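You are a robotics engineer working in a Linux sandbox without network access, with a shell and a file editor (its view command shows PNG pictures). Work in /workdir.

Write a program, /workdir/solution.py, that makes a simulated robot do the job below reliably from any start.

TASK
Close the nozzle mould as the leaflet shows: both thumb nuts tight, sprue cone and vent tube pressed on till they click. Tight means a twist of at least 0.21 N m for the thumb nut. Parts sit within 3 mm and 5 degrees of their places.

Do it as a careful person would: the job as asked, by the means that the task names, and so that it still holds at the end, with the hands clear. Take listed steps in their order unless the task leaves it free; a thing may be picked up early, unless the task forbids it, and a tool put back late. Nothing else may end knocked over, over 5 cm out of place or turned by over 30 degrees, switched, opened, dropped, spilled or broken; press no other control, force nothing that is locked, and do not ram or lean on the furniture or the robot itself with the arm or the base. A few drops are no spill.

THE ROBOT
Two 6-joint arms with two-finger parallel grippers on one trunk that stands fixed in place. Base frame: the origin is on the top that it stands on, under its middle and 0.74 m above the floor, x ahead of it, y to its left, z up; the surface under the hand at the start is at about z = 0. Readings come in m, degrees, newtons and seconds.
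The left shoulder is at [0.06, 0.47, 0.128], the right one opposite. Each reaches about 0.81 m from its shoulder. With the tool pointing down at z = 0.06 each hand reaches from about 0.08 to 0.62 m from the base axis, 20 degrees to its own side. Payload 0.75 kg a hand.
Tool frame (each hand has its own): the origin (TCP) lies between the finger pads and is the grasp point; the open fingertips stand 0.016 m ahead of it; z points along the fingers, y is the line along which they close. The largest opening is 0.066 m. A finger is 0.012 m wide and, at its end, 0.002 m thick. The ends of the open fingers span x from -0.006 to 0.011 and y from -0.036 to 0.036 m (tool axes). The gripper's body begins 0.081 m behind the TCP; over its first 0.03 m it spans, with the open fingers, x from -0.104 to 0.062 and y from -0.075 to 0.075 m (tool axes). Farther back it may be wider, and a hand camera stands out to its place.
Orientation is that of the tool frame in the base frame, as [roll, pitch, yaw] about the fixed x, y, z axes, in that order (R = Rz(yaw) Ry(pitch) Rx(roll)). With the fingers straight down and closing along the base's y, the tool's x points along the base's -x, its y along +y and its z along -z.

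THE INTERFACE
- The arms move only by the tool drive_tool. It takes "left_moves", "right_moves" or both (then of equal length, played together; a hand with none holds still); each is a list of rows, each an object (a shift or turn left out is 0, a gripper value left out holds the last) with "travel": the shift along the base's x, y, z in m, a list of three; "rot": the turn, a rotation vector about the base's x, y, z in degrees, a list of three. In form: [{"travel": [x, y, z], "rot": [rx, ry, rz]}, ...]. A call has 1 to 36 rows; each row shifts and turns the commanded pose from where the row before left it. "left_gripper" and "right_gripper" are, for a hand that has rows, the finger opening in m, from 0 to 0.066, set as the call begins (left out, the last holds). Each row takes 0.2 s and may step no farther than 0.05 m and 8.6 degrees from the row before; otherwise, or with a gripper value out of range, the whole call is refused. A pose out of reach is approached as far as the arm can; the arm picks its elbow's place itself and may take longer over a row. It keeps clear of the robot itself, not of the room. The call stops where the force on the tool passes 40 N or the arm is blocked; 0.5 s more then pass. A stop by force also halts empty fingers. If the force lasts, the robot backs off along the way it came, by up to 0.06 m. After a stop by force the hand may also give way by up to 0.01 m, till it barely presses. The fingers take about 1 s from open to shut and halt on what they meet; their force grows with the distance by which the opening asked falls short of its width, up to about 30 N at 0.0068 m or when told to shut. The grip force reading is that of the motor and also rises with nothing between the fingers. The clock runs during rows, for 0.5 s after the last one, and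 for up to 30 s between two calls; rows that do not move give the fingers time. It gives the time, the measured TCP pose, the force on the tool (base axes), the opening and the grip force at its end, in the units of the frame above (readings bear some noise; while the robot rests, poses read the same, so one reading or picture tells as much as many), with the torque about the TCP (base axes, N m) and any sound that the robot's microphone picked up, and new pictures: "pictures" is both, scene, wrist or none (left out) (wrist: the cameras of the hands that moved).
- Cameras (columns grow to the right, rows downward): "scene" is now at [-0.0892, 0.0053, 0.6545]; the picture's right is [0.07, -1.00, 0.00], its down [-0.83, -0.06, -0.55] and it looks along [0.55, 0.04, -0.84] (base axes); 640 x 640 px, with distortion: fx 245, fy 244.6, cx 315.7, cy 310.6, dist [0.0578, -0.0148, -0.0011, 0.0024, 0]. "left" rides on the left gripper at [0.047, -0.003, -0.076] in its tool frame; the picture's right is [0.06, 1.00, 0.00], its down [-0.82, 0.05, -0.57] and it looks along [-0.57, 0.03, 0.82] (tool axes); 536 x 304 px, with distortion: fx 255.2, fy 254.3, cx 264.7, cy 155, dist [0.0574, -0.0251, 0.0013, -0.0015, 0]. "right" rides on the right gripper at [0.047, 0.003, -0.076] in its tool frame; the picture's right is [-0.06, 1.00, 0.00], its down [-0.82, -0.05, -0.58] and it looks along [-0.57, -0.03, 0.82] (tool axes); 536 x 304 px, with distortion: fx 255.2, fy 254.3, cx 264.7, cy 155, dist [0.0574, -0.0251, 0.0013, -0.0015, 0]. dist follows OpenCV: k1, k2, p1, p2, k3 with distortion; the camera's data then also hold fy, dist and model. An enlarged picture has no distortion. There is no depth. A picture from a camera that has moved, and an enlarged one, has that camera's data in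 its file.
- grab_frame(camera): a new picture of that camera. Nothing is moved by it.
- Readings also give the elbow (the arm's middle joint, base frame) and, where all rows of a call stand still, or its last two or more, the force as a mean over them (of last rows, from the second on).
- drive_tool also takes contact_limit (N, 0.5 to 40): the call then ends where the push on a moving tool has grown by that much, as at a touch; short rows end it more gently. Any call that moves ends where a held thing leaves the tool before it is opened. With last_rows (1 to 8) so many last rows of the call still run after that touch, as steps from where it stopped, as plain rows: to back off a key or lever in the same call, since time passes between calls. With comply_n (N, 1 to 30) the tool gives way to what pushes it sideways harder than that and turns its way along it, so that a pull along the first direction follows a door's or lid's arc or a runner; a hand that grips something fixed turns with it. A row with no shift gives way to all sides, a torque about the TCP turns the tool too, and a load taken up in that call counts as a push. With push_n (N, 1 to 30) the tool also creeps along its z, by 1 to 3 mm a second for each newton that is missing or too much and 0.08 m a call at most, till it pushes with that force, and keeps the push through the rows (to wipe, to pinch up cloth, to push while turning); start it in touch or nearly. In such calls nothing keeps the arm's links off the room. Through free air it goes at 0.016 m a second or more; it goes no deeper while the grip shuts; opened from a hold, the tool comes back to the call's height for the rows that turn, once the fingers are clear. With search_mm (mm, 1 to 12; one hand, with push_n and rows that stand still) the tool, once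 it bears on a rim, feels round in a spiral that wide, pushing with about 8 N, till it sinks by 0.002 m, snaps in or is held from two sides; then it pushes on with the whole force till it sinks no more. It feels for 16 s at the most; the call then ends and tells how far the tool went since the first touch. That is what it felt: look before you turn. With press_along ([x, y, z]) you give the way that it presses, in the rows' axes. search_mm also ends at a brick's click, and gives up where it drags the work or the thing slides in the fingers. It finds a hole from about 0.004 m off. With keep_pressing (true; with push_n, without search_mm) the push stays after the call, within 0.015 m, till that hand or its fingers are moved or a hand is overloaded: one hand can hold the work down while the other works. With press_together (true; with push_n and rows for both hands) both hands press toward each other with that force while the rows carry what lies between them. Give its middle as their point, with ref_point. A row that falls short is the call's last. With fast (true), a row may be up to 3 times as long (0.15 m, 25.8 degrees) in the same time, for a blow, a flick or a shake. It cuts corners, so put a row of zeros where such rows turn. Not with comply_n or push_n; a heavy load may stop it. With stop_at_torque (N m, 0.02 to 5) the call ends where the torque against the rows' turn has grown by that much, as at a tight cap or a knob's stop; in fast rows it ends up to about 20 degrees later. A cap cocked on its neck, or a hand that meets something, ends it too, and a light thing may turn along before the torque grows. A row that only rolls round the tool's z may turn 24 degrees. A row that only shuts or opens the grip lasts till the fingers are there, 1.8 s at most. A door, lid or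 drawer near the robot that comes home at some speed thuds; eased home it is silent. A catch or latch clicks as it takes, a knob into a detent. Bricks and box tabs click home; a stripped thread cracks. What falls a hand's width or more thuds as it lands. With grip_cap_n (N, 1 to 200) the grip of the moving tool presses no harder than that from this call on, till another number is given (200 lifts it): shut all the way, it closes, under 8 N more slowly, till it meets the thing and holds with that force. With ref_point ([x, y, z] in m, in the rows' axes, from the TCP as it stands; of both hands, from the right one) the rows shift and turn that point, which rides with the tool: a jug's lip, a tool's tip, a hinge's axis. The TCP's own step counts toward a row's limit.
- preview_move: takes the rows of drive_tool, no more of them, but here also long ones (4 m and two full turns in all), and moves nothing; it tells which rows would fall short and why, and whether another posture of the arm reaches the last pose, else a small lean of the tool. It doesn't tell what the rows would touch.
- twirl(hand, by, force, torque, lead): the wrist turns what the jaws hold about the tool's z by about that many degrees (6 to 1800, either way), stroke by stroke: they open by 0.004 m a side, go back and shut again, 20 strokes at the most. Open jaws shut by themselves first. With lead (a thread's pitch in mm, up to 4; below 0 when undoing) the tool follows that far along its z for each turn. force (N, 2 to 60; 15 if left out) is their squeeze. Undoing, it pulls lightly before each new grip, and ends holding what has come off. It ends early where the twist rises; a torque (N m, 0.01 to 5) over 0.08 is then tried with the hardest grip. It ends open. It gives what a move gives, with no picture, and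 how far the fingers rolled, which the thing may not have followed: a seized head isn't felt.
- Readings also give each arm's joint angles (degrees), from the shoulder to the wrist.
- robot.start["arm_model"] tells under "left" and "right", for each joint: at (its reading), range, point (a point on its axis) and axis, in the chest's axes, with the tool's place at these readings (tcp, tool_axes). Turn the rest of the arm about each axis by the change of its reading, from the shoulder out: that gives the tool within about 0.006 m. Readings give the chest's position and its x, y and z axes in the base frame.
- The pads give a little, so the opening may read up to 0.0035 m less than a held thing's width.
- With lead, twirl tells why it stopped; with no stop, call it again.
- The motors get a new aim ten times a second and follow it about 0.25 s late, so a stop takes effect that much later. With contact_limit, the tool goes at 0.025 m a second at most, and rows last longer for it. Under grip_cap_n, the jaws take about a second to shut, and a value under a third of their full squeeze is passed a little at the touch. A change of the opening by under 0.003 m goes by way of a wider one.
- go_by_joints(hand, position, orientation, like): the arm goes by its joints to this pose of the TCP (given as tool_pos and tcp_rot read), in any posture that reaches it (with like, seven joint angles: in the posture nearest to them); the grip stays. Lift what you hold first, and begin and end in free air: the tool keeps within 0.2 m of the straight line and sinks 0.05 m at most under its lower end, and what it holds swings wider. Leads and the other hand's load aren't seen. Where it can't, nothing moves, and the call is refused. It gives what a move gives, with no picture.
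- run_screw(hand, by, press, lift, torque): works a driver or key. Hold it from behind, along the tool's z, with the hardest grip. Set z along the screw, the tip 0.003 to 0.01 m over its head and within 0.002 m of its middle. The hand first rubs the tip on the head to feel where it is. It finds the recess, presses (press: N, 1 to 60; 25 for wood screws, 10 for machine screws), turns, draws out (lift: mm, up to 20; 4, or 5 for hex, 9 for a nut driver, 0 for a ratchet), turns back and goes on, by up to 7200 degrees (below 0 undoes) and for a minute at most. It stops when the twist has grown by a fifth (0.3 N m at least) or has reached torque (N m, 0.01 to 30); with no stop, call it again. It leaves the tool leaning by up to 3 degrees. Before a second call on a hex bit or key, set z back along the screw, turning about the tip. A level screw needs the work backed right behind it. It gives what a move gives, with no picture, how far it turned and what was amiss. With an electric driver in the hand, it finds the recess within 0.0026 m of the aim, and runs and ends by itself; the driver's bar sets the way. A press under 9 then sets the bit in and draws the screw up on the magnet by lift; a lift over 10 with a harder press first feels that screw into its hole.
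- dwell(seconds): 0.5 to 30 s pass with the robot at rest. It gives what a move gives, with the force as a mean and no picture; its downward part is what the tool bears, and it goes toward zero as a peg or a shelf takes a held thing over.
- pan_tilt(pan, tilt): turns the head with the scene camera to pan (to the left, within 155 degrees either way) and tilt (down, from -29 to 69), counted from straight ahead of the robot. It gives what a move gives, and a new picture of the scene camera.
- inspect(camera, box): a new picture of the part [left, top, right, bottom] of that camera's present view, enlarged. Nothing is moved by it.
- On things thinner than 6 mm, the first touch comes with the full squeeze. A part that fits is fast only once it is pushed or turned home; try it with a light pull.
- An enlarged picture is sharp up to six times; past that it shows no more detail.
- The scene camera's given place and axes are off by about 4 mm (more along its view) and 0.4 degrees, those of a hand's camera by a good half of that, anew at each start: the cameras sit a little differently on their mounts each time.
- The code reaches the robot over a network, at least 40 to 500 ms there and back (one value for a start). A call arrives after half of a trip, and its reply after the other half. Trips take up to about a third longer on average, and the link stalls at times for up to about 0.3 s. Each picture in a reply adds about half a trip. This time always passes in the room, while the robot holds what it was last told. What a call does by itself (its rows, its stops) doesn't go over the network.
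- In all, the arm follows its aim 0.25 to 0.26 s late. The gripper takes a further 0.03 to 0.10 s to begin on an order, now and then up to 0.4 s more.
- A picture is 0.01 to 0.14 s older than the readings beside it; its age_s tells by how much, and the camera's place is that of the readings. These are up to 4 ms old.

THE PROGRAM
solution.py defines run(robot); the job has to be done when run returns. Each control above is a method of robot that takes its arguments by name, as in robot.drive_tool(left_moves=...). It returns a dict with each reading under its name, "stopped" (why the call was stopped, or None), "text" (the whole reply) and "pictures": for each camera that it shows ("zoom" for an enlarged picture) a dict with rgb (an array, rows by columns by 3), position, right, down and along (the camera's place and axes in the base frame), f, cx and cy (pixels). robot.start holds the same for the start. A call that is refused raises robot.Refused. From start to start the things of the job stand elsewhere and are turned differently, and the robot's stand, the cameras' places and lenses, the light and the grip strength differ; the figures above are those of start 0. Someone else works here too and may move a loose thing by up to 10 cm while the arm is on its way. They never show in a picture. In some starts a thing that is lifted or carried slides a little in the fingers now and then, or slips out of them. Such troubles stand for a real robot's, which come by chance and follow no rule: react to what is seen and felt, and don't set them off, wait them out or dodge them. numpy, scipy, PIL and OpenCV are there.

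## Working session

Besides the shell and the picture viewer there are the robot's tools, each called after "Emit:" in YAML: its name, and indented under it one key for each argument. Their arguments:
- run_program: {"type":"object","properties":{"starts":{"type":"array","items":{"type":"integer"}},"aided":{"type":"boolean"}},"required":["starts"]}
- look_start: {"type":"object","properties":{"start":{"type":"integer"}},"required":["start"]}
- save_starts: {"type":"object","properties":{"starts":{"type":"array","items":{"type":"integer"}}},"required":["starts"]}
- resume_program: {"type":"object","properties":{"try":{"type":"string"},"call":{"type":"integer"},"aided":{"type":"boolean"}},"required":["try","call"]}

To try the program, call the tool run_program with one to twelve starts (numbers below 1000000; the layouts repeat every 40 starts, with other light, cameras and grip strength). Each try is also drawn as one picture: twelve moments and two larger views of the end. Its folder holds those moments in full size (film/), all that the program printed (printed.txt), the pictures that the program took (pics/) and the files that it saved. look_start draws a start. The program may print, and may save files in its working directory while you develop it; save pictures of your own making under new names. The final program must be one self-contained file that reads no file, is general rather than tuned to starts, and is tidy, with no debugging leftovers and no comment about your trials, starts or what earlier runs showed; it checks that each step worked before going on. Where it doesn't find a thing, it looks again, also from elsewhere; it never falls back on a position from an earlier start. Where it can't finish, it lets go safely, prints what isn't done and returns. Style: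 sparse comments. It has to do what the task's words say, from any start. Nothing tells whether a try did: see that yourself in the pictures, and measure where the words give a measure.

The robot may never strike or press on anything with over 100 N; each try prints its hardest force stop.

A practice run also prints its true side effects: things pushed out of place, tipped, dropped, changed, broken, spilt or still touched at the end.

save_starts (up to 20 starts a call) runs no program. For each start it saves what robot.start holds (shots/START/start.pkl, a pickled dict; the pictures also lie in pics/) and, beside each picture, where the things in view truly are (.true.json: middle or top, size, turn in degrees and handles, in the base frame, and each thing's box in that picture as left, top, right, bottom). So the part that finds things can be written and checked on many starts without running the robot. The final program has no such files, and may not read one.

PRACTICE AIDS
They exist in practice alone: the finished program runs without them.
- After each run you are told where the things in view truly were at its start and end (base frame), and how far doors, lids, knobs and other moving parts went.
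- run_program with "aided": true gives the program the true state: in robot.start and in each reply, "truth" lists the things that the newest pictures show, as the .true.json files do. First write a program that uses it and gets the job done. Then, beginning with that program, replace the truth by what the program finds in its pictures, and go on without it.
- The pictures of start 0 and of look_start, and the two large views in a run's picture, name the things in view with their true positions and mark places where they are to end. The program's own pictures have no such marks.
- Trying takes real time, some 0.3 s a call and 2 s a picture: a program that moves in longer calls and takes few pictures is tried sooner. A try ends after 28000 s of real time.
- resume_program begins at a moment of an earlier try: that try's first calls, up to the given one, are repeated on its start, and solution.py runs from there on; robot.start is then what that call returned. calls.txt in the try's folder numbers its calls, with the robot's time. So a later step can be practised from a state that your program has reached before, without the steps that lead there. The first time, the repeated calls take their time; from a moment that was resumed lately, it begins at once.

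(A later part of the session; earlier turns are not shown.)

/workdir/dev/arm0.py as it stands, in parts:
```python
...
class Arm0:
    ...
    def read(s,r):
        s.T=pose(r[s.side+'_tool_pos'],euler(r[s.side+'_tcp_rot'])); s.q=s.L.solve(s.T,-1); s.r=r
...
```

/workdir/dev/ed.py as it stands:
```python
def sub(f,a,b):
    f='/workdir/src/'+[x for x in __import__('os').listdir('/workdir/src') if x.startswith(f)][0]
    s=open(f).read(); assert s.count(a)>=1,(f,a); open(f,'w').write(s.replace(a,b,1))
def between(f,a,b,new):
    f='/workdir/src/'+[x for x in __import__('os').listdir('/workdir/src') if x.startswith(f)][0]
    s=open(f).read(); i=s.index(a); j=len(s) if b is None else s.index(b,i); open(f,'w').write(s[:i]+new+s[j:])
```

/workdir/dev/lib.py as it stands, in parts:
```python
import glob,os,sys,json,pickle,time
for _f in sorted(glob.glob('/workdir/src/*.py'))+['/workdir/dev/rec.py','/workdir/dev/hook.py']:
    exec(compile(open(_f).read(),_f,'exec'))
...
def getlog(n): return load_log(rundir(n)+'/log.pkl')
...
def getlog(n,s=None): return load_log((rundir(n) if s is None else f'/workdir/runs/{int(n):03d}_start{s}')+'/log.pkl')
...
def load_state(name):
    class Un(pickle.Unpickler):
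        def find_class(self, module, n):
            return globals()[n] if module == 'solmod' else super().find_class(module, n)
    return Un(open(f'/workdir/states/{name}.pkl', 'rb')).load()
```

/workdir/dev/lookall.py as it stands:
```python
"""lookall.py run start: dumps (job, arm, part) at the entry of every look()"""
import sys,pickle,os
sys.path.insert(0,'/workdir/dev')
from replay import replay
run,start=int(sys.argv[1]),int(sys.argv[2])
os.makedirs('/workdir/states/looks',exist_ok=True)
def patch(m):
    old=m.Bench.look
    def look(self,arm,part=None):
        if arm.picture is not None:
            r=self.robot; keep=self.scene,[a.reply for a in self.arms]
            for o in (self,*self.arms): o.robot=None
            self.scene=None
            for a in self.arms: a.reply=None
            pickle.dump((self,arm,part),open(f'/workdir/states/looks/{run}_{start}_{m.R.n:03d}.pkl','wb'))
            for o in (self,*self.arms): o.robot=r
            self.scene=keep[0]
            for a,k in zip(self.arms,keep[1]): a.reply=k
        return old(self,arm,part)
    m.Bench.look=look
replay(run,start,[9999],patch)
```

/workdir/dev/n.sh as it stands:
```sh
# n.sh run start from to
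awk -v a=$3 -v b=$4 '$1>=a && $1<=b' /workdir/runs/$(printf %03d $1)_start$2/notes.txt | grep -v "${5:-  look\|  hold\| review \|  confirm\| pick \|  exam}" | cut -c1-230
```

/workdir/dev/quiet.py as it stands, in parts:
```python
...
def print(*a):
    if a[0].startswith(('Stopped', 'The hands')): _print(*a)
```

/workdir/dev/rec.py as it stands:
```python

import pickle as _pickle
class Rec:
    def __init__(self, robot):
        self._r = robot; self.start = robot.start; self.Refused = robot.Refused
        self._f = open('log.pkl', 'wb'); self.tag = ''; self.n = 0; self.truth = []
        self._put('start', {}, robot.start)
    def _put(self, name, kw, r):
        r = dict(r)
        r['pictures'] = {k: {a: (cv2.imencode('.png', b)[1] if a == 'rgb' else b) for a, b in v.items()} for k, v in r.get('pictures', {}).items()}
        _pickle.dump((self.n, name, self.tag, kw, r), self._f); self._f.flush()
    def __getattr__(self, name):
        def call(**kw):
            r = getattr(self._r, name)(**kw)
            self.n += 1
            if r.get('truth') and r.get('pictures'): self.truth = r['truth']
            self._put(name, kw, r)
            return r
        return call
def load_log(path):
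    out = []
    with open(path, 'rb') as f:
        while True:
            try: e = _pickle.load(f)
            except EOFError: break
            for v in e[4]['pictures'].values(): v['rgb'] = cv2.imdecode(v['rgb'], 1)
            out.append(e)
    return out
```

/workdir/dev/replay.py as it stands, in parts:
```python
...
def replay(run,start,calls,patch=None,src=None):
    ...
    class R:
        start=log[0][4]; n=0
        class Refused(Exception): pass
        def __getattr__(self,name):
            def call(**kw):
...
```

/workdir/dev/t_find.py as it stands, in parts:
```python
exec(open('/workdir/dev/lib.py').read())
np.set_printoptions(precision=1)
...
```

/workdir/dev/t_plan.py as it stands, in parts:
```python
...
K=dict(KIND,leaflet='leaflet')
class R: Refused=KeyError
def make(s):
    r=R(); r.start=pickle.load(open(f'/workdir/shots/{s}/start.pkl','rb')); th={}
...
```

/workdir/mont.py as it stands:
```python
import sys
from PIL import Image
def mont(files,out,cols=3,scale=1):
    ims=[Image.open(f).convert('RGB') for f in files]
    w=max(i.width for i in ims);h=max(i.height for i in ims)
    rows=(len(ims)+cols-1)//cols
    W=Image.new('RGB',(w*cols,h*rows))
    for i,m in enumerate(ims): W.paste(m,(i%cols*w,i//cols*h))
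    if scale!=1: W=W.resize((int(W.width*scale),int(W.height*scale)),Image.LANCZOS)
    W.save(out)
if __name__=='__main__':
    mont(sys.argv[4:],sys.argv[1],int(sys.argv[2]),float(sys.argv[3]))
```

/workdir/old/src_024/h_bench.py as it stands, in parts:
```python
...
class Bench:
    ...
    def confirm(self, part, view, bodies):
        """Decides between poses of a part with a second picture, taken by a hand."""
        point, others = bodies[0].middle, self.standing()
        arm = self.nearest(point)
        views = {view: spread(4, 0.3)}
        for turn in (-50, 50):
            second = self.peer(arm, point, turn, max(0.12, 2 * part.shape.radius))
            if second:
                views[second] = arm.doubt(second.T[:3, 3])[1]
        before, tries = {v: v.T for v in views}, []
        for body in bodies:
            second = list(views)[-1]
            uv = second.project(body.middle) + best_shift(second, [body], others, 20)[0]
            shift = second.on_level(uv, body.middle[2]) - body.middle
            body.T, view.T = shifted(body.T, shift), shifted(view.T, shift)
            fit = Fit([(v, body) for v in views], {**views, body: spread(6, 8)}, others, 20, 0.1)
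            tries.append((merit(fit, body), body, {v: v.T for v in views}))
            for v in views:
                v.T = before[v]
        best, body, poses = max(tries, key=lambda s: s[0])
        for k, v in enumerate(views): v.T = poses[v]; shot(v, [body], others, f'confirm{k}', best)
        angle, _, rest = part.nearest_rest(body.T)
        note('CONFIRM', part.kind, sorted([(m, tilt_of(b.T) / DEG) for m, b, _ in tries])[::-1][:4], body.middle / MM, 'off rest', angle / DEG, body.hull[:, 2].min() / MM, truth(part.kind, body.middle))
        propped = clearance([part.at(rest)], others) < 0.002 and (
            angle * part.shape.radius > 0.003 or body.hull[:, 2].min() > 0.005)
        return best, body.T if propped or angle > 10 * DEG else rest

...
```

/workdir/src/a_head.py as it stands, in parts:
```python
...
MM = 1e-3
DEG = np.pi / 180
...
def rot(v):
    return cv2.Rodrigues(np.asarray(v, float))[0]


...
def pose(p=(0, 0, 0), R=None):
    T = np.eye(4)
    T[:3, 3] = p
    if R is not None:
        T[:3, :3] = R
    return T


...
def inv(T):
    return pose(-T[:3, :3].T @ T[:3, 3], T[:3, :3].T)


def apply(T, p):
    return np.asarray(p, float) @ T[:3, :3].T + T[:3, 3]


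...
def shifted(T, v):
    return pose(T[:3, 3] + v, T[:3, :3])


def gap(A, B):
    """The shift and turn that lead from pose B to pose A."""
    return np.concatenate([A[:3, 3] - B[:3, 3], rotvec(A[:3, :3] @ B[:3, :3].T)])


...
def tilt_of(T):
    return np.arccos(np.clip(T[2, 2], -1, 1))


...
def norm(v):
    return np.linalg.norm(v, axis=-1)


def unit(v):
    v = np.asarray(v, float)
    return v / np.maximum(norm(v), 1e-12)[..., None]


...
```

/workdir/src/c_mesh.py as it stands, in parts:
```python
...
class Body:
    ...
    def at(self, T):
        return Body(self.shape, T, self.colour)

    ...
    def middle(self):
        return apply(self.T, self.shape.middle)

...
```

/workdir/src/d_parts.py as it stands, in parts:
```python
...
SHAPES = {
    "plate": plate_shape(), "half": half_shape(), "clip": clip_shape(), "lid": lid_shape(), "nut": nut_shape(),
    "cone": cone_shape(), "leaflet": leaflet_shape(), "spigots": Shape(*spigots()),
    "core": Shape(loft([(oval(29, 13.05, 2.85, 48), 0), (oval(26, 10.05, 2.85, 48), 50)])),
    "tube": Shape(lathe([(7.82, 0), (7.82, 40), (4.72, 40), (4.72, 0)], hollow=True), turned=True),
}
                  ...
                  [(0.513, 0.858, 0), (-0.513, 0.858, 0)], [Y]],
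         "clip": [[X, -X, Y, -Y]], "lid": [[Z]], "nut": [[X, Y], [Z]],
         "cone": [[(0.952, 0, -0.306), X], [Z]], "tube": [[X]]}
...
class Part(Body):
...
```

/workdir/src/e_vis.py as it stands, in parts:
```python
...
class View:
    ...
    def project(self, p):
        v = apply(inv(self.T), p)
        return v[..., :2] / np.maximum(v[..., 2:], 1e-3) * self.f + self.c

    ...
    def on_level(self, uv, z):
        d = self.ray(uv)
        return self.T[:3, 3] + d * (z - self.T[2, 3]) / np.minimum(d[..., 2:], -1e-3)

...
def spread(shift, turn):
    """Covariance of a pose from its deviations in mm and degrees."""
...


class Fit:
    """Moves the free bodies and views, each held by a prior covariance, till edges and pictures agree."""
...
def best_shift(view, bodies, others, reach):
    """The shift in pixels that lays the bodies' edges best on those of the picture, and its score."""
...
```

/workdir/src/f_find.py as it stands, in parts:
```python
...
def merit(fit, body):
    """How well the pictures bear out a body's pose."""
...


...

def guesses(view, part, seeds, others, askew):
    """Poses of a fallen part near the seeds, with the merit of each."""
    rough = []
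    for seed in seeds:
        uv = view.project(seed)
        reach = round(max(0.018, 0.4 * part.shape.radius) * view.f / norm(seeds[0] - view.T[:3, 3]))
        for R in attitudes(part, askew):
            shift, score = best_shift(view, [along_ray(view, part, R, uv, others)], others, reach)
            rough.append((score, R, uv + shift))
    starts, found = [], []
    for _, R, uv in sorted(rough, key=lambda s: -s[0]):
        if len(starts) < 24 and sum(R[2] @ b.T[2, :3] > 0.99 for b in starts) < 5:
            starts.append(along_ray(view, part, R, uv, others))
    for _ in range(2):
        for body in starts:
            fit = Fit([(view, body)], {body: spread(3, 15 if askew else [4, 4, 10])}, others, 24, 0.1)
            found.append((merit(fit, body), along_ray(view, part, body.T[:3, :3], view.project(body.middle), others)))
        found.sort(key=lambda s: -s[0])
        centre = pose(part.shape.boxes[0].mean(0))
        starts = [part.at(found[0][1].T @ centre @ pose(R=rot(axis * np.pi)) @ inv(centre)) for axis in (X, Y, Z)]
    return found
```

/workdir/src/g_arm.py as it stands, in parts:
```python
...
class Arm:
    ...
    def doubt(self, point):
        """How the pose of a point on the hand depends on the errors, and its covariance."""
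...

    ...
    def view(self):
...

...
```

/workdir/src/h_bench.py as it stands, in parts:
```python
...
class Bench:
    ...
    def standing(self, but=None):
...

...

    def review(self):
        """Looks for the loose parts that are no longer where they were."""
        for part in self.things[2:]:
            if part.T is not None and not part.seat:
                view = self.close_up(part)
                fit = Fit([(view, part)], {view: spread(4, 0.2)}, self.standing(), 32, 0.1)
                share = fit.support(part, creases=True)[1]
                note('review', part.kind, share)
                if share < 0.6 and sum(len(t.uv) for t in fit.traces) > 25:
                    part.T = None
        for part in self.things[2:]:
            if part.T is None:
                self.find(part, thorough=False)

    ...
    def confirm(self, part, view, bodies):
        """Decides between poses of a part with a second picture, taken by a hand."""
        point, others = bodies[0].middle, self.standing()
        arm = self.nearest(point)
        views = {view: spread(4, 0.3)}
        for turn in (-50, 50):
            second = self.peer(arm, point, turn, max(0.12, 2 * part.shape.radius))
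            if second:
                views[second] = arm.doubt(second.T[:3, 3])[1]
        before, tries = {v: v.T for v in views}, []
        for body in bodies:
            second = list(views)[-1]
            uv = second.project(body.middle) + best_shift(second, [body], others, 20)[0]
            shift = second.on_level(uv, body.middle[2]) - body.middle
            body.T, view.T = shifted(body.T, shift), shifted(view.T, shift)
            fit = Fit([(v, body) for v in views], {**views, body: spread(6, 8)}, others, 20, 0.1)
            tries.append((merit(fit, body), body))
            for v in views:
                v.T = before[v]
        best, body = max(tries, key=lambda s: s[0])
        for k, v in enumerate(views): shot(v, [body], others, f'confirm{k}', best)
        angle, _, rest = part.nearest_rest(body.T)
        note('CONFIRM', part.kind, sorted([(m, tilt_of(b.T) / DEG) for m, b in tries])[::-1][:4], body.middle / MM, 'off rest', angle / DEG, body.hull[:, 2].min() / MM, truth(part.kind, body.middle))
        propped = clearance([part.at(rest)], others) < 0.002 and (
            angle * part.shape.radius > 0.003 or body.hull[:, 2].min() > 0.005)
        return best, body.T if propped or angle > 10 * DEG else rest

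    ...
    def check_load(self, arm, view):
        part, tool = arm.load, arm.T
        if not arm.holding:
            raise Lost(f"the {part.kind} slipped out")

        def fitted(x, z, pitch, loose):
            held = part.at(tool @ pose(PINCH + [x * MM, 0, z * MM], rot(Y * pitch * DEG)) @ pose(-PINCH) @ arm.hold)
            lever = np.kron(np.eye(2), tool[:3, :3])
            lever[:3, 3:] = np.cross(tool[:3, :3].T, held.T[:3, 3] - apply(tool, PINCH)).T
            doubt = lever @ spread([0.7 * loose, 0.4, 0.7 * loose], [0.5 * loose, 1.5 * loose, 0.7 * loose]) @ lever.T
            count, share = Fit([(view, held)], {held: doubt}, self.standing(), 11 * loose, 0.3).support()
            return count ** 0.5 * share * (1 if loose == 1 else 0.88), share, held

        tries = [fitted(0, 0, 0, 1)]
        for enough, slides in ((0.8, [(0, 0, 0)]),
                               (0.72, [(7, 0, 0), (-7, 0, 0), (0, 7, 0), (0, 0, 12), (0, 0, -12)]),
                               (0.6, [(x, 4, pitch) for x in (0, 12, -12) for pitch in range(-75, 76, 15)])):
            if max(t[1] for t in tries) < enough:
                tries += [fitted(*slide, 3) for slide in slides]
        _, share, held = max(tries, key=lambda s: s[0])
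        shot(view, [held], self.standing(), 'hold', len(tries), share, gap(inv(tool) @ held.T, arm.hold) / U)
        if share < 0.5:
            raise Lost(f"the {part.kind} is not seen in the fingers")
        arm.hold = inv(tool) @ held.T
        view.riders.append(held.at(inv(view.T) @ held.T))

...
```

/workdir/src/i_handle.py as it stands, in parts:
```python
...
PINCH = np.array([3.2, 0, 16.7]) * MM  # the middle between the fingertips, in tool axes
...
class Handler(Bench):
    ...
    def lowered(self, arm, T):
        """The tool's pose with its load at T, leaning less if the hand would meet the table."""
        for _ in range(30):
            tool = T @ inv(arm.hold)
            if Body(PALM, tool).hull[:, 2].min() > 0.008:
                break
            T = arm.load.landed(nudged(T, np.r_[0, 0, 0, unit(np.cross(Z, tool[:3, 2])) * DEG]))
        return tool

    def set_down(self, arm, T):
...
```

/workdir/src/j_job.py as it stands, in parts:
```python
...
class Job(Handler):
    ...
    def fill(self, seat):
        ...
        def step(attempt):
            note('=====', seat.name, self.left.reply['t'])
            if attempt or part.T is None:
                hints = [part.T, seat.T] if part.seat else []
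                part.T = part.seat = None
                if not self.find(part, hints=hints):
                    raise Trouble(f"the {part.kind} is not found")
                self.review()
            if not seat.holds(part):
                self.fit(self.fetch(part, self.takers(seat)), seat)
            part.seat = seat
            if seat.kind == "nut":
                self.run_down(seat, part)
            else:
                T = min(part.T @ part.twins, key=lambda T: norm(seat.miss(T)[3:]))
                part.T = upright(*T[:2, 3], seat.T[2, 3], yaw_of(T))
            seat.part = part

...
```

```bash
cd /workdir && grep -n -i "stop" runs/027_start86/calls.txt | cut -c1-250 | head; sh dev/n.sh 27 86 336 352 "review" | cut -c1-200; ls runs/027_start86/dbg | grep -E "^3(4[2-9]|5[0-6])" | xargs; python3 mont.py /tmp/m.png 2 0.9 runs/027_start86/dbg/346_look.jpg runs/027_start86/dbg/356_hold.jpg runs/027_start86/dbg/356_head.jpg; grep -h "  head" runs/024_*/notes.txt | awk '{print $4}' | tr -d ']' | sort -n | xargs
```

```text
342   look blur 3.4 [0.59 0.33 0.34 0.12 -0.44 0.04] {plate:[109 0.93] lid:[110 0.57] half:[22 1.0] nut:[19 0.83]} []
342 pick lid [-4.0 -3.8 61.3]
343   look blur 2.6 [-0.02 -0.09 0.30 0.12 -0.03 -0.02] {plate:[92 0.94] lid:[122 0.51] half:[19 1.0] nut:[13 0.76] cone:[6 0.60]} [half]
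343 pick lid [-2.5 1.1 27.4]
344   look blur 2.6 [0.11 0.03 0.18 0.03 -0.02 -0.00] {plate:[69 0.72] lid:[156 0.51] half:[13 1.0] nut:[13 0.81]} [half]
344 pick lid [-3.2 -0.21 -0.06]
345   look blur 2.5 [0.21 -0.10 0.03 0.03 0.10 -0.03] {plate:[59 0.75] lid:[191 0.59] half:[16 1.0] nut:[11 0.85]} [half]
345 pick lid [-1.3 -1.7 -5.2]
346   look blur 2.5 [0.14 0.10 0.02 0.01 -0.09 -0.06] {plate:[55 0.62] lid:[199 0.61] half:[15 1.0] nut:[8 0.80]} [half]
346 pick lid [-1.1 -0.58 -2.8]
347 gripped 48.6 49.9 30.5
348   hold 2 0.80 [-1.0 -0.34 -9.8 0.76 8.4 -0.62]
348   look blur 2.9 [-0.01 -0.02 0.04 -0.01 0.02 0.00] {nut:[27 0.87]} []
350   hold 2 0.77 [0.11 -0.03 -0.09 0.11 0.12 -0.02]
350   look blur 3.1 [0.35 -0.10 -0.46 -0.02 -0.04 -0.06] {half:[12 0.92] nut:[36 0.97]} []
351   hold 2 0.79 [-0.05 -0.01 -0.01 0.09 0.01 -0.01]
351   look blur 2.7 [-0.05 0.06 -0.02 0.03 -0.02 -0.02] {half:[16 0.94] nut:[40 1.0]} []
352   head [132 0.65] [173 0.89] [0.17 0.10 -0.04 -0.15 0.04 0.17]
352 gauge [-0.89 -0.68 40.2 0.00 -0.26 0.15] aim [0.05 -0.01 39.2] F [0.57 -0.18 0.87] []
342_look.jpg 343_look.jpg 344_look.jpg 345_look.jpg 346_look.jpg 348_hold.jpg 348_look.jpg 350_hold.jpg 350_look.jpg 351_hold.jpg 351_look.jpg 352_head.jpg 353_hold.jpg 353_look.jpg 354_head.jpg 355_hold.jpg 355_look.jpg 356_head.jpg
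0.81 0.87 0.87 0.87 0.88 0.88 0.89 0.90 0.90 0.90 0.90 0.91 0.91 0.91 0.91 0.91 0.91 0.91 0.91 0.92 0.92 0.92 0.92 0.92 0.92 0.92 0.93 0.93 0.93 0.93 0.93 0.93 0.93 0.93 0.94 0.94 0.94 0.94 0.94 0.94 0.94 0.94 0.94 0.94 0.94 0.94 0.94 0.94 0.94 0.95 0.95 0.95 0.95 0.95 0.95 0.95 0.95 0.95 0.95 0.96 0.96 0.96 0.96 0.97 0.97 0.97 0.97 0.97 0.97 0.97 0.97 0.98 0.98 0.98 0.98 0.98 0.98 0.98 0.98 0.98 0.99 0.99Traceback (most recent call last):
  File "/workdir/mont.py", line 12, in <module>
    mont(sys.argv[4:],sys.argv[1],int(sys.argv[2]),float(sys.argv[3]))
    ~~~~^^^^^^^^^^^^^^^^^^^^^^^^^^^^^^^^^^^^^^^^^^^^^^^^^^^^^^^^^^^^^^
  File "/workdir/mont.py", line 4, in mont
    ims=[Image.open(f).convert('RGB') for f in files]
         ~~~~~~~~~~^^^
    fp = builtins.open(filename, "rb")
FileNotFoundError: [Errno 2] No such file or directory: 'runs/027_start86/dbg/356_hold.jpg'
```

View /tmp/m.png

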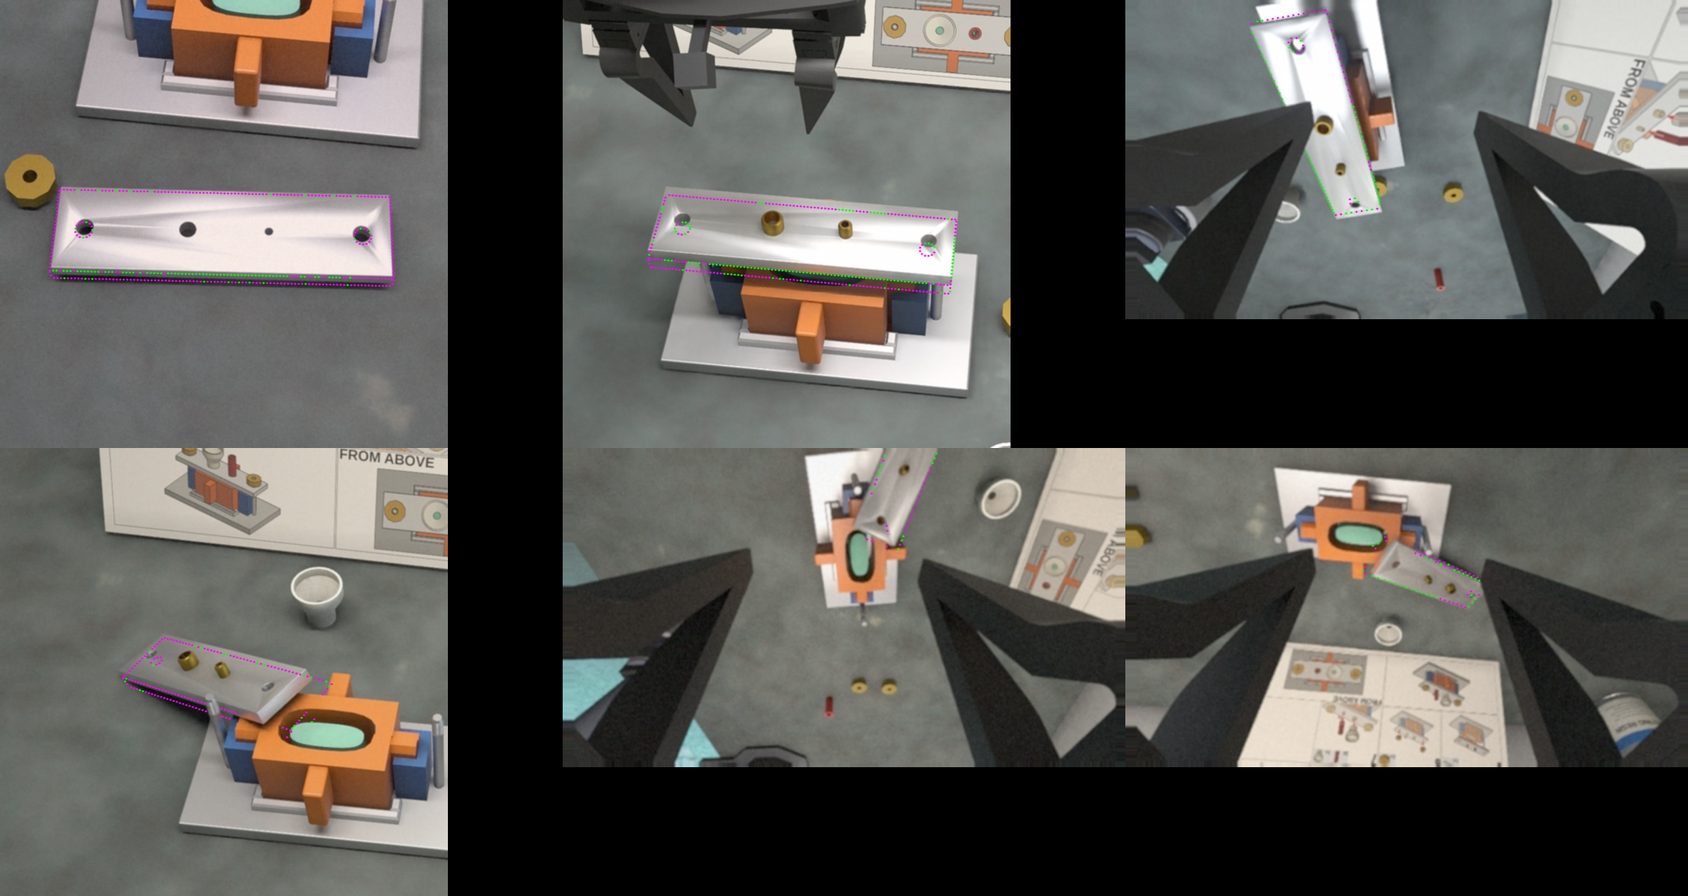

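```bash
cd /workdir && python3 - <<'EOF'
exec(open('dev/lib.py').read())
for e in getlog(27,86):
    if e[4].get('stopped'): print(e[0], e[1], e[4]['stopped'][:200], e[4]['left_tool_pos'], e[4]['left_ft_force'])
EOF
sh dev/n.sh 27 86 390 410 "review" | cut -c1-200; python3 mont.py /tmp/m.png 2 0.9 runs/027_start86/dbg/355_hold.jpg runs/027_start86/dbg/356_head.jpg
```

```text
396 drive_tool stopped in row 21 (left hand): the force on the tool passed its limit at 60 N (the readings are from after the stop); the commanded pose is now the measured one [0.3432, 0.3596, 0.0221] [-1.3, 0.6, 3.5]
390   head [116 0.63] [156 0.83] [0.01 -0.01 -0.05 0.05 -0.05 -0.02]
390 gauge [-0.57 0.68 33.7 0.23 -0.46 0.03] aim [-0.58 -0.02 30.2] F [1.1 -1.1 0.38] []
391   hold 1 0.81 [-0.59 -0.01 -0.07 -0.13 1.2 0.07]
391   look blur 2.1 [0.02 -0.02 0.27 0.03 -0.01 0.02] {half:[15 0.94] nut:[45 1.0]} []
392   head [109 0.62] [165 0.89] [0.10 0.11 -0.01 -0.03 0.03 0.06]
392 gauge [1.5 2.9 25.5 0.69 0.30 0.20] aim [0.56 -0.03 18.4] F [1.4 -0.62 9.9] []
392 TROUBLE lid the lid does not go on
```

View /tmp/m.png

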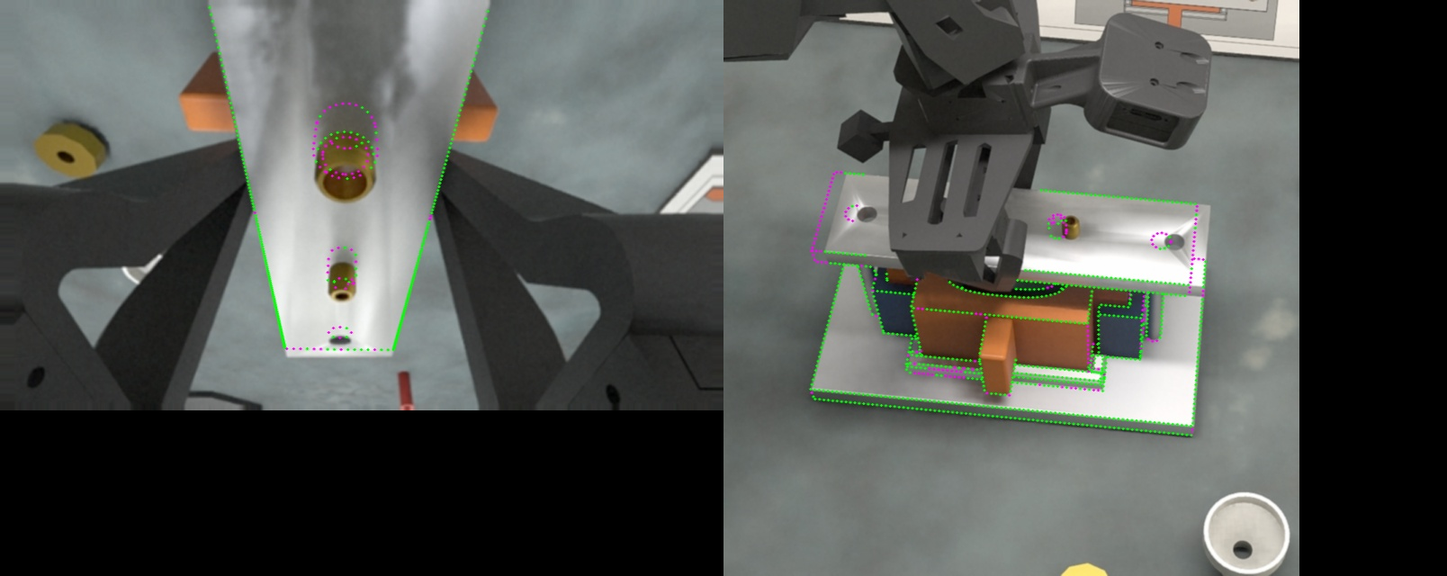

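```bash
cd /workdir && python3 - <<'EOF'
import glob,re,collections,numpy as np
S=collections.defaultdict(list); big=collections.defaultdict(list)
for f in glob.glob('runs/02[1-47]_*/notes.txt'):
    kind=None
    for l in open(f):
        w=l.split()
        if w[1]=='pick': kind=w[2]
        if w[1]=='hold':
            S[kind].append(float(w[3])); g=np.array([float(x.strip('[]')) for x in w[4:10]])
            if abs(g[:3]).max()>3 and kind=='lid' or kind=='lid' and float(w[3])<0.86 and '86' not in f: big[kind].append((f.split('/')[1],w[0],w[2],w[3],g.tolist()))
for k,v in S.items(): print(k,len(v),np.percentile(v,[0,1,5,25,50]).round(2))
for b in big['lid'][:40]: print(b)
EOF
```

```text
core 487 [0.85 0.92 0.94 0.96 0.98]
half 846 [0.59 0.68 0.73 0.8  0.84]
clip 1093 [0.15 0.86 0.9  0.94 0.97]
lid 558 [0.76 0.78 0.82 0.91 0.94]
nut 984 [0.57 0.7  0.82 0.88 0.92]
cone 449 [0.73 0.81 0.85 0.89 0.92]
tube 459 [0.8  0.82 0.84 0.9  0.93]
('027_start89', '256', '2', '0.76', [3.2, 0.23, 18.0, 0.22, 13.3, -0.25])
('027_start89', '258', '2', '0.93', [3.4, -0.12, 8.9, 0.08, 6.9, 0.09])
('024_start65', '215', '1', '0.85', [0.06, 0.07, -0.15, -0.11, 0.13, 0.07])
('024_start119', '182', '1', '0.84', [-0.03, 0.12, -0.07, -0.12, 0.06, 0.11])
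('022_start48', '177', '1', '0.83', [-0.05, 0.11, 0.08, -0.15, -0.07, 0.1])
('022_start43', '204', '1', '0.84', [0.01, 0.01, 0.02, -0.03, -0.02, -0.02])
('024_start61', '166', '1', '0.83', [0.18, 0.07, -0.33, -0.22, 0.24, 0.07])
('021_start67', '149', '1', '0.81', [0.14, 0.09, -0.24, -0.29, 0.19, 0.09])
('021_start67', '153', '1', '0.85', [0.04, 0.01, -0.07, -0.02, 0.09, 0.02])
('022_start42', '179', '1', '0.85', [0.05, 0.03, -0.11, -0.03, 0.07, 0.02])
('021_start70', '273', '1', '0.90', [0.28, -0.03, 5.9, 0.02, 0.43, -0.02])
('023_start50', '174', '1', '0.82', [-0.03, -0.05, 0.22, 0.14, -0.0, -0.15])
('023_start50', '175', '1', '0.85', [0.05, -0.01, -0.07, 0.08, 0.07, -0.03])
('023_start50', '177', '1', '0.82', [-0.01, 0.02, 0.01, -0.07, -0.03, 0.04])
('023_start50', '179', '1', '0.84', [0.12, 0.02, -0.17, -0.11, 0.2, 0.01])
('023_start50', '181', '1', '0.83', [-0.01, 0.0, 0.02, 0.02, -0.02, -0.0])
('027_start82', '259', '1', '1.0', [1.3, 0.42, 3.6, -0.02, -2.4, 0.2])
('023_start53', '222', '1', '0.82', [0.04, 0.05, -0.14, -0.16, 0.1, 0.03])
('022_start44', '171', '1', '0.81', [0.14, 0.08, -0.29, -0.29, 0.2, 0.07])
('027_start91', '229', '1', '0.84', [-0.07, 0.07, 0.3, -0.13, -0.15, -0.04])
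('027_start91', '232', '1', '0.82', [-0.03, 0.01, 0.02, 0.02, -0.0, -0.03])
('027_start91', '234', '2', '0.76', [0.11, 0.02, -0.17, -0.18, 0.15, 0.05])
('027_start91', '236', '2', '0.77', [-0.03, -0.0, 0.07, 0.03, -0.05, -0.02])
('027_start91', '238', '1', '0.84', [0.01, -0.01, -0.02, 0.02, 0.03, 0.02])
('021_start77', '196', '1', '0.93', [0.08, -0.03, 4.2, 0.13, 0.11, -0.12])
('024_start53', '147', '1', '0.93', [0.22, -0.08, 3.2, 0.06, 0.1, -0.07])
('024_start53', '154', '1', '0.83', [0.01, 0.01, -0.01, -0.1, 0.02, 0.01])
('027_start90', '203', '1', '0.90', [0.04, -0.04, 3.7, 0.18, 0.18, -0.08])
('027_start86', '348', '2', '0.80', [-1.0, -0.34, -9.8, 0.76, 8.4, -0.62])
('024_start38', '153', '1', '0.84', [-0.46, 0.17, -2.4, 0.02, -0.85, -0.1])
('022_start45', '165', '1', '0.84', [0.08, 0.05, -0.18, -0.16, 0.12, 0.04])
('022_start45', '171', '2', '0.76', [0.11, 0.06, -0.26, -0.18, 0.18, 0.05])
```

```bash
cd /workdir && ls states/looks | sed 's/_[0-9]*.pkl//' | uniq -c | xargs; cat > dev/t_hold.py <<'EOF'
exec(open('/workdir/dev/lib.py').read())
import collections
rng=np.random.default_rng(0); res=collections.defaultdict(list); N=int(sys.argv[1]); kinds=sys.argv[2:]
fs=sorted(glob.glob('/workdir/states/looks/*.pkl')); rng.shuffle(fs); t0=time.time()
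for f in fs:
    name=os.path.basename(f)[:-4]
    if name.startswith(('23_56','23_53')): continue
    J,arm,part=load_state('looks/'+name)
    if not arm.holding or len(res[arm.load.kind])>=N or (kinds and arm.load.kind not in kinds): continue
    r=np.random.default_rng(int(name.replace('_','')))
    h0=arm.hold
    try: J.check_load(arm,arm.view())
    except Lost: continue
    good=arm.hold; pts=arm.load.shape.hull if not arm.load.round else [[0,0,0],[0,0,arm.load.shape.high[2]]]
    if norm(apply(h0,pts)-apply(good,pts)).max()>0.002: print('moved',name,arm.load.kind,gap(good,h0)/U); continue
    s=r.uniform(-9,9),r.uniform(-8,3),r.uniform(-10,10)
    arm.hold=pose(PINCH+[s[0]*MM,0,s[1]*MM],rot(Y*s[2]*DEG))@pose(-PINCH)@good
    try:
        for _ in range(2): J.check_load(arm,arm.view())
        e=norm(apply(arm.hold,pts)-apply(good,pts)).max()/MM
    except Lost: e=99
    res[arm.load.kind].append((e,name,np.round(s,0).tolist()))
for k,v in res.items():
    if v: print(k,len(v),'bad',sum(x[0]>1.5 for x in v),[(round(float(x[0]),1),)+x[1:] for x in v if x[0]>1.5][:5])
print(time.time()-t0)
EOF
timeout 550 python3 dev/t_hold.py 30 | grep -v moved
```

```text
172 21_67 198 21_68 152 22_41 177 22_46 103 22_47
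lid 30 bad 1 [(1.7, '21_67_145', [1.0, -5.0, 3.0])]
tube 30 bad 0 []
nut 30 bad 0 []
core 30 bad 1 [(3.8, '22_46_035', [-8.0, -5.0, -4.0])]
half 30 bad 0 []
clip 30 bad 5 [(4.0, '22_47_107', [-4.0, 2.0, -6.0]), (5.9, '21_68_227', [-5.0, -3.0, -7.0]), (6.4, '21_67_132', [-4.0, 1.0, -9.0]), (3.9, '21_68_245', [-3.0, -4.0, -7.0]), (5.2, '22_41_112', [-3.0, -2.0, -5.0])]
cone 30 bad 0 []
42.20232105255127
```

```bash
cd /workdir && (python3 dev/lookall.py 27 91; python3 dev/lookall.py 27 82) >/dev/null 2>&1 & cd /workdir; (python3 dev/lookall.py 24 61; python3 dev/lookall.py 24 65) >/dev/null 2>&1; wait; rm -f notes.txt; ls states/looks | sed 's/_[0-9]*.pkl//' | uniq -c | xargs; timeout 280 python3 dev/t_hold.py 150 > /tmp/old.txt; grep -c moved /tmp/old.txt; grep -v moved /tmp/old.txt | cut -c1-220
```

```text
172 21_67 198 21_68 152 22_41 177 22_46 103 22_47 168 24_61 192 24_65 1 27_82 1 27_91
3Traceback (most recent call last):
  File "/workdir/dev/t_hold.py", line 8, in <module>
    J,arm,part=load_state('looks/'+name)
               ~~~~~~~~~~^^^^^^^^^^^^^^^
  File "<string>", line 44, in load_state
EOFError: Ran out of input
```

```bash
cd /workdir && python3 - <<'EOF'
exec(open('dev/ed.py').read())
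sub('h', '((0.8, [(0, 0, 0)]),', '((0.92, [(0, 0, 0)]),')
sub('h', '(0.72, [(7, 0, 0),', '(0.88, [(7, 0, 0),')
EOF
timeout 560 python3 dev/t_hold.py 150 > /tmp/new.txt; grep -c moved /tmp/new.txt; grep -v moved /tmp/new.txt | cut -c1-220; diff <(grep moved /tmp/old.txt | awk '{print $2,$3}') <(grep moved /tmp/new.txt | awk '{print $2,$3}')
```

```text
3Traceback (most recent call last):
  File "/workdir/dev/t_hold.py", line 8, in <module>
    J,arm,part=load_state('looks/'+name)
               ~~~~~~~~~~^^^^^^^^^^^^^^^
  File "<string>", line 44, in load_state
EOFError: Ran out of input
```

```bash
cd /workdir && rm states/looks/27_*; mkdir -p /tmp/o && sed "s#/workdir/src/#/workdir/old/src_024/#" dev/lib.py > /tmp/o/lib.py && sed "s#/workdir/dev/lib.py#/tmp/o/lib.py#" dev/t_hold.py > /tmp/o/t_hold.py; export OMP_NUM_THREADS=1 OPENBLAS_NUM_THREADS=1; timeout 560 python3 /tmp/o/t_hold.py 150 > /tmp/old.txt & cd /workdir;  timeout 560 python3 dev/t_hold.py 150 > /tmp/new.txt; wait; for f in old new; do grep -c moved /tmp/$f.txt; grep -v moved /tmp/$f.txt | cut -c1-220; done; diff <(grep moved /tmp/old.txt | awk '{print $2,$3}') <(grep moved /tmp/new.txt | awk '{print $2,$3}')
```

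```text
9
cone 50 bad 0 []
clip 116 bad 16 [(2.1, '22_41_131', [-7.0, 2.0, -2.0]), (5.2, '22_41_112', [-3.0, -2.0, -5.0]), (3.0, '22_46_129', [4.0, -8.0, 5.0]), (3.1, '24_65_195', [-1.0, 3.0, -9.0]), (3.9, '21_68_245', [-3.0, -4.0, -7.0])]
half 99 bad 3 [(4.0, '22_47_054', [-5.0, -4.0, 2.0]), (2.2, '24_65_107', [6.0, -0.0, -3.0]), (5.3, '21_68_194', [7.0, -2.0, -7.0])]
lid 64 bad 4 [(1.7, '21_67_145', [1.0, -5.0, 3.0]), (4.0, '24_61_184', [4.0, -2.0, 2.0]), (1.6, '21_68_262', [-8.0, 0.0, 9.0]), (2.7, '21_67_153', [6.0, -7.0, -8.0])]
core 62 bad 1 [(3.8, '22_46_035', [-8.0, -5.0, -4.0])]
tube 47 bad 0 []
nut 98 bad 2 [(1.7, '21_68_342', [2.0, 3.0, -10.0]), (3.1, '21_67_231', [-6.0, -1.0, 6.0])]
102.52609395980835
9
cone 50 bad 0 []
clip 116 bad 15 [(2.1, '22_41_131', [-7.0, 2.0, -2.0]), (3.3, '22_41_112', [-3.0, -2.0, -5.0]), (3.0, '22_46_129', [4.0, -8.0, 5.0]), (1.8, '24_65_195', [-1.0, 3.0, -9.0]), (3.9, '21_68_245', [-3.0, -4.0, -7.0])]
half 99 bad 3 [(4.0, '22_47_054', [-5.0, -4.0, 2.0]), (2.2, '24_65_107', [6.0, -0.0, -3.0]), (5.0, '21_68_194', [7.0, -2.0, -7.0])]
lid 64 bad 1 [(1.7, '21_67_145', [1.0, -5.0, 3.0])]
core 62 bad 0 []
tube 47 bad 0 []
nut 98 bad 2 [(1.7, '21_68_342', [2.0, 3.0, -10.0]), (3.1, '21_67_231', [-6.0, -1.0, 6.0])]
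193.25070190429688
```

```bash
cd /workdir && python3 - <<'EOF'
import glob,re,collections,numpy as np
out=[]
for f in sorted(glob.glob('runs/02[1-4]_*/notes.txt')):
    if 'start56' in f or '023_start53' in f: continue
    kind=None
    for l in open(f):
        w=l.split()
        if w[1]=='pick': kind=w[2]; k=0
        if w[1]=='hold':
            g=np.array([float(x.strip('[]')) for x in w[4:10]]); k+=1
            if abs(g[:3]).max()>3.5 and k<=3: out.append((kind,f.split('/')[1][1:].replace('start',''),w[0],k,w[2],w[3],g.round(0).astype(int).tolist()))
print(len(out))
for o in sorted(out): print(*o)
EOF
```

```text
15
clip 22_40 123 2 2 0.99 [1, 0, 4, 0, 2, 0]
clip 23_57 122 1 40 0.15 [16, 0, -3, 1, 43, -1]
clip 24_61 106 1 1 0.99 [1, 0, 4, 0, 0, 0]
cone 22_42 379 1 1 0.95 [-1, 0, -4, 0, 0, 0]
cone 22_79 439 1 2 0.95 [-2, 0, -7, 0, 0, 0]
core 21_67 37 2 2 0.97 [2, 0, 6, 0, -2, 0]
core 21_68 96 2 2 0.98 [-2, 0, 6, 0, 2, 0]
core 21_72 29 1 1 0.90 [-2, 0, -4, 0, 0, 0]
core 22_43 38 2 2 0.95 [2, 0, 6, 0, -2, 0]
core 23_59 59 2 2 0.95 [1, 0, 4, 0, -1, 0]
half 21_68 191 3 1 0.87 [4, 0, 4, 0, 5, 0]
half 22_43 88 3 1 0.90 [3, 0, 4, 0, 5, 0]
half 23_60 133 2 1 0.84 [4, 0, 4, 0, 4, 0]
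lid 21_70 273 2 1 0.90 [0, 0, 6, 0, 0, 0]
lid 21_77 196 2 1 0.93 [0, 0, 4, 0, 0, 0]
```

```bash
cd /workdir && cat > dev/idall.py <<'EOF'
"""idall.py run start: dumps (part, view, seeds, others, hand views, truth) of every identify()"""
import sys,pickle,os
sys.path.insert(0,'/workdir/dev')
from replay import replay
run,start=int(sys.argv[1]),int(sys.argv[2]); last=int(sys.argv[3]) if sys.argv[3:] else 9999
os.makedirs('/workdir/states/ids',exist_ok=True)
def patch(m):
    old=m.Bench.identify; oldpeer=m.Bench.peer; got=[]
    log=m.load_log(f'/workdir/runs/{run:03d}_start{start}/log.pkl')
    def peer(self,arm,*a):
        v=oldpeer(self,arm,*a)
        if v: got.append((v,arm.doubt(v.T[:3,3])[1],v.T))
        return v
    def identify(self,part,view,seeds):
        got.clear(); T=view.T; n=m.R.n
        out=old(self,part,view,seeds)
        view.T=T; view.levels={}
        for v,_,T in got: v.T=T; v.levels={}
        tr=[t for e in log[n-3:m.R.n+1] for t in e[4].get('truth') or [] if part.kind in t['name'].split()]
        pickle.dump((part,view,seeds,self.standing(),[g[:2] for g in got],tr,out),open(f'/workdir/states/ids/{run}_{start}_{n:03d}.pkl','wb'))
        return out
    m.Bench.identify=identify; m.Bench.peer=peer
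replay(run,start,[last],patch)
EOF
export OMP_NUM_THREADS=1 OPENBLAS_NUM_THREADS=1; cd /workdir; for d in runs/027_*; do s=${d##*start}; n=$(grep CONFIRM $d/notes.txt | head -8 | tail -1 | cut -d' ' -f1); [ $s = 80 ] && n=174; [ $s = 85 ] && n=160; [ $s = 86 ] && n=188;  [ $s = 84 ] && n=276; echo "27 $s $((n+1))"; done | timeout 570 xargs -P2 -L1 python3 dev/idall.py 2>&1 | tail -5; ls states/ids | xargs
```

```text
              ~~~~~~~~~~~~~~~~~~~~~^^^^^^^^^^^^^^^^^^^^^^^^^^^^^^^^^^^^^^^^^^^^^^^^^^^^^^^^^^^^^
  File "/workdir/dev/replay.py", line 19, in call
    pickle.dump(job,open(f'/workdir/states/{run}_{start}_{R.n}.pkl','wb'))
    ~~~~~~~~~~~^^^^^^^^^^^^^^^^^^^^^^^^^^^^^^^^^^^^^^^^^^^^^^^^^^^^^^^^^^^
AttributeError: Can't get local object 'replay.<locals>.R.Refused'
27_80_169.pkl 27_81_058.pkl 27_81_184.pkl 27_81_238.pkl 27_81_244.pkl 27_81_245.pkl 27_81_250.pkl 27_81_255.pkl 27_81_261.pkl 27_81_269.pkl 27_82_070.pkl 27_82_120.pkl 27_82_239.pkl 27_83_083.pkl 27_83_243.pkl 27_83_512.pkl 27_84_065.pkl 27_84_229.pkl 27_84_230.pkl 27_84_231.pkl 27_84_237.pkl 27_84_238.pkl 27_84_246.pkl 27_84_254.pkl 27_84_262.pkl 27_84_268.pkl 27_84_272.pkl 27_85_118.pkl 27_85_156.pkl 27_86_178.pkl 27_86_184.pkl 27_87_057.pkl 27_87_171.pkl 27_87_462.pkl 27_88_099.pkl 27_88_222.pkl 27_88_503.pkl 27_89_065.pkl
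```

```bash
cd /workdir; python3 - <<'EOF'
s=open('dev/replay.py').read()
s=s.replace("        class Refused(Exception): pass\n","        Refused=KeyError\n")
open('dev/replay.py','w').write(s)
EOF
export OMP_NUM_THREADS=1 OPENBLAS_NUM_THREADS=1; (for d in runs/027_start89 runs/027_start9* runs/020_*; do s=${d##*start}; r=${d:6:2}; n=$(grep CONFIRM $d/notes.txt | head -4 | tail -1 | cut -d' ' -f1); echo "$r $s $((n+1))"; done | xargs -P2 -L1 python3 dev/idall.py 2>&1 | tail -5; ls states/ids | wc -l)
```

```text
Still running in the background as job /tmp/bash_jobs.1000/b6e4c5df100b (pid 8896).
```

```bash
cd /workdir && python3 - <<'EOF'
exec(open('dev/ed.py').read())
sub('f', '''def guesses(view''', '''def variants(part, T):
    """Poses that are easily mistaken for this one."""
    centre = pose(part.shape.boxes[0].mean(0))
    turns = [0 * X] + [axis * turn * DEG for axis in (X, Y, Z) for turn in (180, 18, -18)]
    return [T @ centre @ pose(R=rot(turn)) @ inv(centre) for turn in turns]


def guesses(view''')
sub('f', '''        centre = pose(part.shape.boxes[0].mean(0))
        starts = [part.at(found[0][1].T @ centre @ pose(R=rot(axis * np.pi)) @ inv(centre)) for axis in (X, Y, Z)]
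''', '''        starts = [part.at(T) for T in variants(part, found[0][1].T)]
''')
between('h', '''        before, tries = {v: v.T for v in views}, []''', '''        for k, v in enumerate(views): shot''', '''        before, second, tries = {v: v.T for v in views}, list(views)[-1], []
        for _ in range(3):
            for body in bodies:
                uv = second.project(body.middle) + best_shift(second, [body], others, 20)[0]
                shift = second.on_level(uv, body.middle[2]) - body.middle
                body.T, view.T = shifted(body.T, shift), shifted(view.T, shift)
                fit = Fit([(v, body) for v in views], {**views, body: spread(6, 8)}, others, 20, 0.1)
                tries.append((merit(fit, body), body, before[view] @ inv(view.T) @ body.T))
                for v in views:
                    v.T = before[v]
            best, body, seen = max(tries, key=lambda s: s[0])
            nearer = unit(view.T[:3, 3] - body.middle) * 0.015
            bodies = [part.at(shifted(T, step)) for T in variants(part, seen) for step in (0, nearer)]
''')
sub('h', 'for m, b in tries', 'for m, b, _ in tries')
sub('h', '''    def review(self):
        """Looks for the loose parts that are no longer where they were."""
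        for part in self.things[2:]:
            if part.T is not None and not part.seat:''', '''    def review(self, but):
        """Looks for the loose parts that are no longer where they were."""
        for part in self.things[2:]:
            if part is not but and part.T is not None and not part.seat:''')
sub('j', 'self.review()', 'self.review(part)')
sub('d', '"lid": [[Z]]', '"lid": [[X, -X], [Z]]')
sub('i', '''        """The tool's pose with its load at T, leaning less if the hand would meet the table."""''',
 '''        """The tool's pose with its load at T, or as near to that as keeps the hand off the table."""''')
sub('i', '''* DEG]))
        return tool
''', '''* DEG]))
        return shifted(tool, Z * max(1.4 * MM - apply(tool, PINCH)[2], 0))
''')
EOF
cat > dev/t_ids.py <<'EOF'
exec(open('/workdir/dev/lib.py').read())
class A: 
    def doubt(s,p): return None,s.cov
class B(Bench):
    def __init__(s,others,views): s.o,s.v,s.a=others,list(views),A()
    def standing(s,but=None): return s.o
    def nearest(s,p): return s.a
    def peer(s,*a):
        if not s.v: return None
        v,s.a.cov=s.v.pop(0); return v
def show(part,out,tr):
    if out[1] is None: return '      -       '
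    m=part.at(out[1]).middle
    if not tr: return f'{out[0]:.2f} ?'
    t=min(tr,key=lambda t:norm(np.array(t['centre'])-m))
    return f"{out[0]:.2f} d{norm(np.array(t['centre'])-m)/MM:3.0f} t{tilt_of(out[1])/DEG:3.0f}/{t.get('tilt',0)}"
for n in sys.argv[1:]:
    n=os.path.basename(n).replace('.pkl','')
    part,view,seeds,others,views,tr,old=load_state('ids/'+n)
    if not views: continue
    part=Part(part.kind)
    for o in others: o.shape=SHAPES[o.kind]
    t0=time.time(); new=B(others,views).identify(part,view,seeds)
    print(n,part.kind,len(seeds),len(views),'old',show(part,old,tr),'new',show(part,new,tr),f'{time.time()-t0:.0f}s',flush=True)
EOF
ls states/ids | wc -l
```

```text
78
```

```bash
cd /workdir; rm -f notes.txt; export OMP_NUM_THREADS=1 OPENBLAS_NUM_THREADS=1; ls states/ids | wc -l; ls states/ids/27_* | xargs -P2 -n6 python3 dev/t_ids.py > /tmp/ids.txt 2>&1; sort /tmp/ids.txt | cut -c1-120
```

```text
104
Still running in the background as job /tmp/bash_jobs.1000/808c0a11864a (pid 9264).
```

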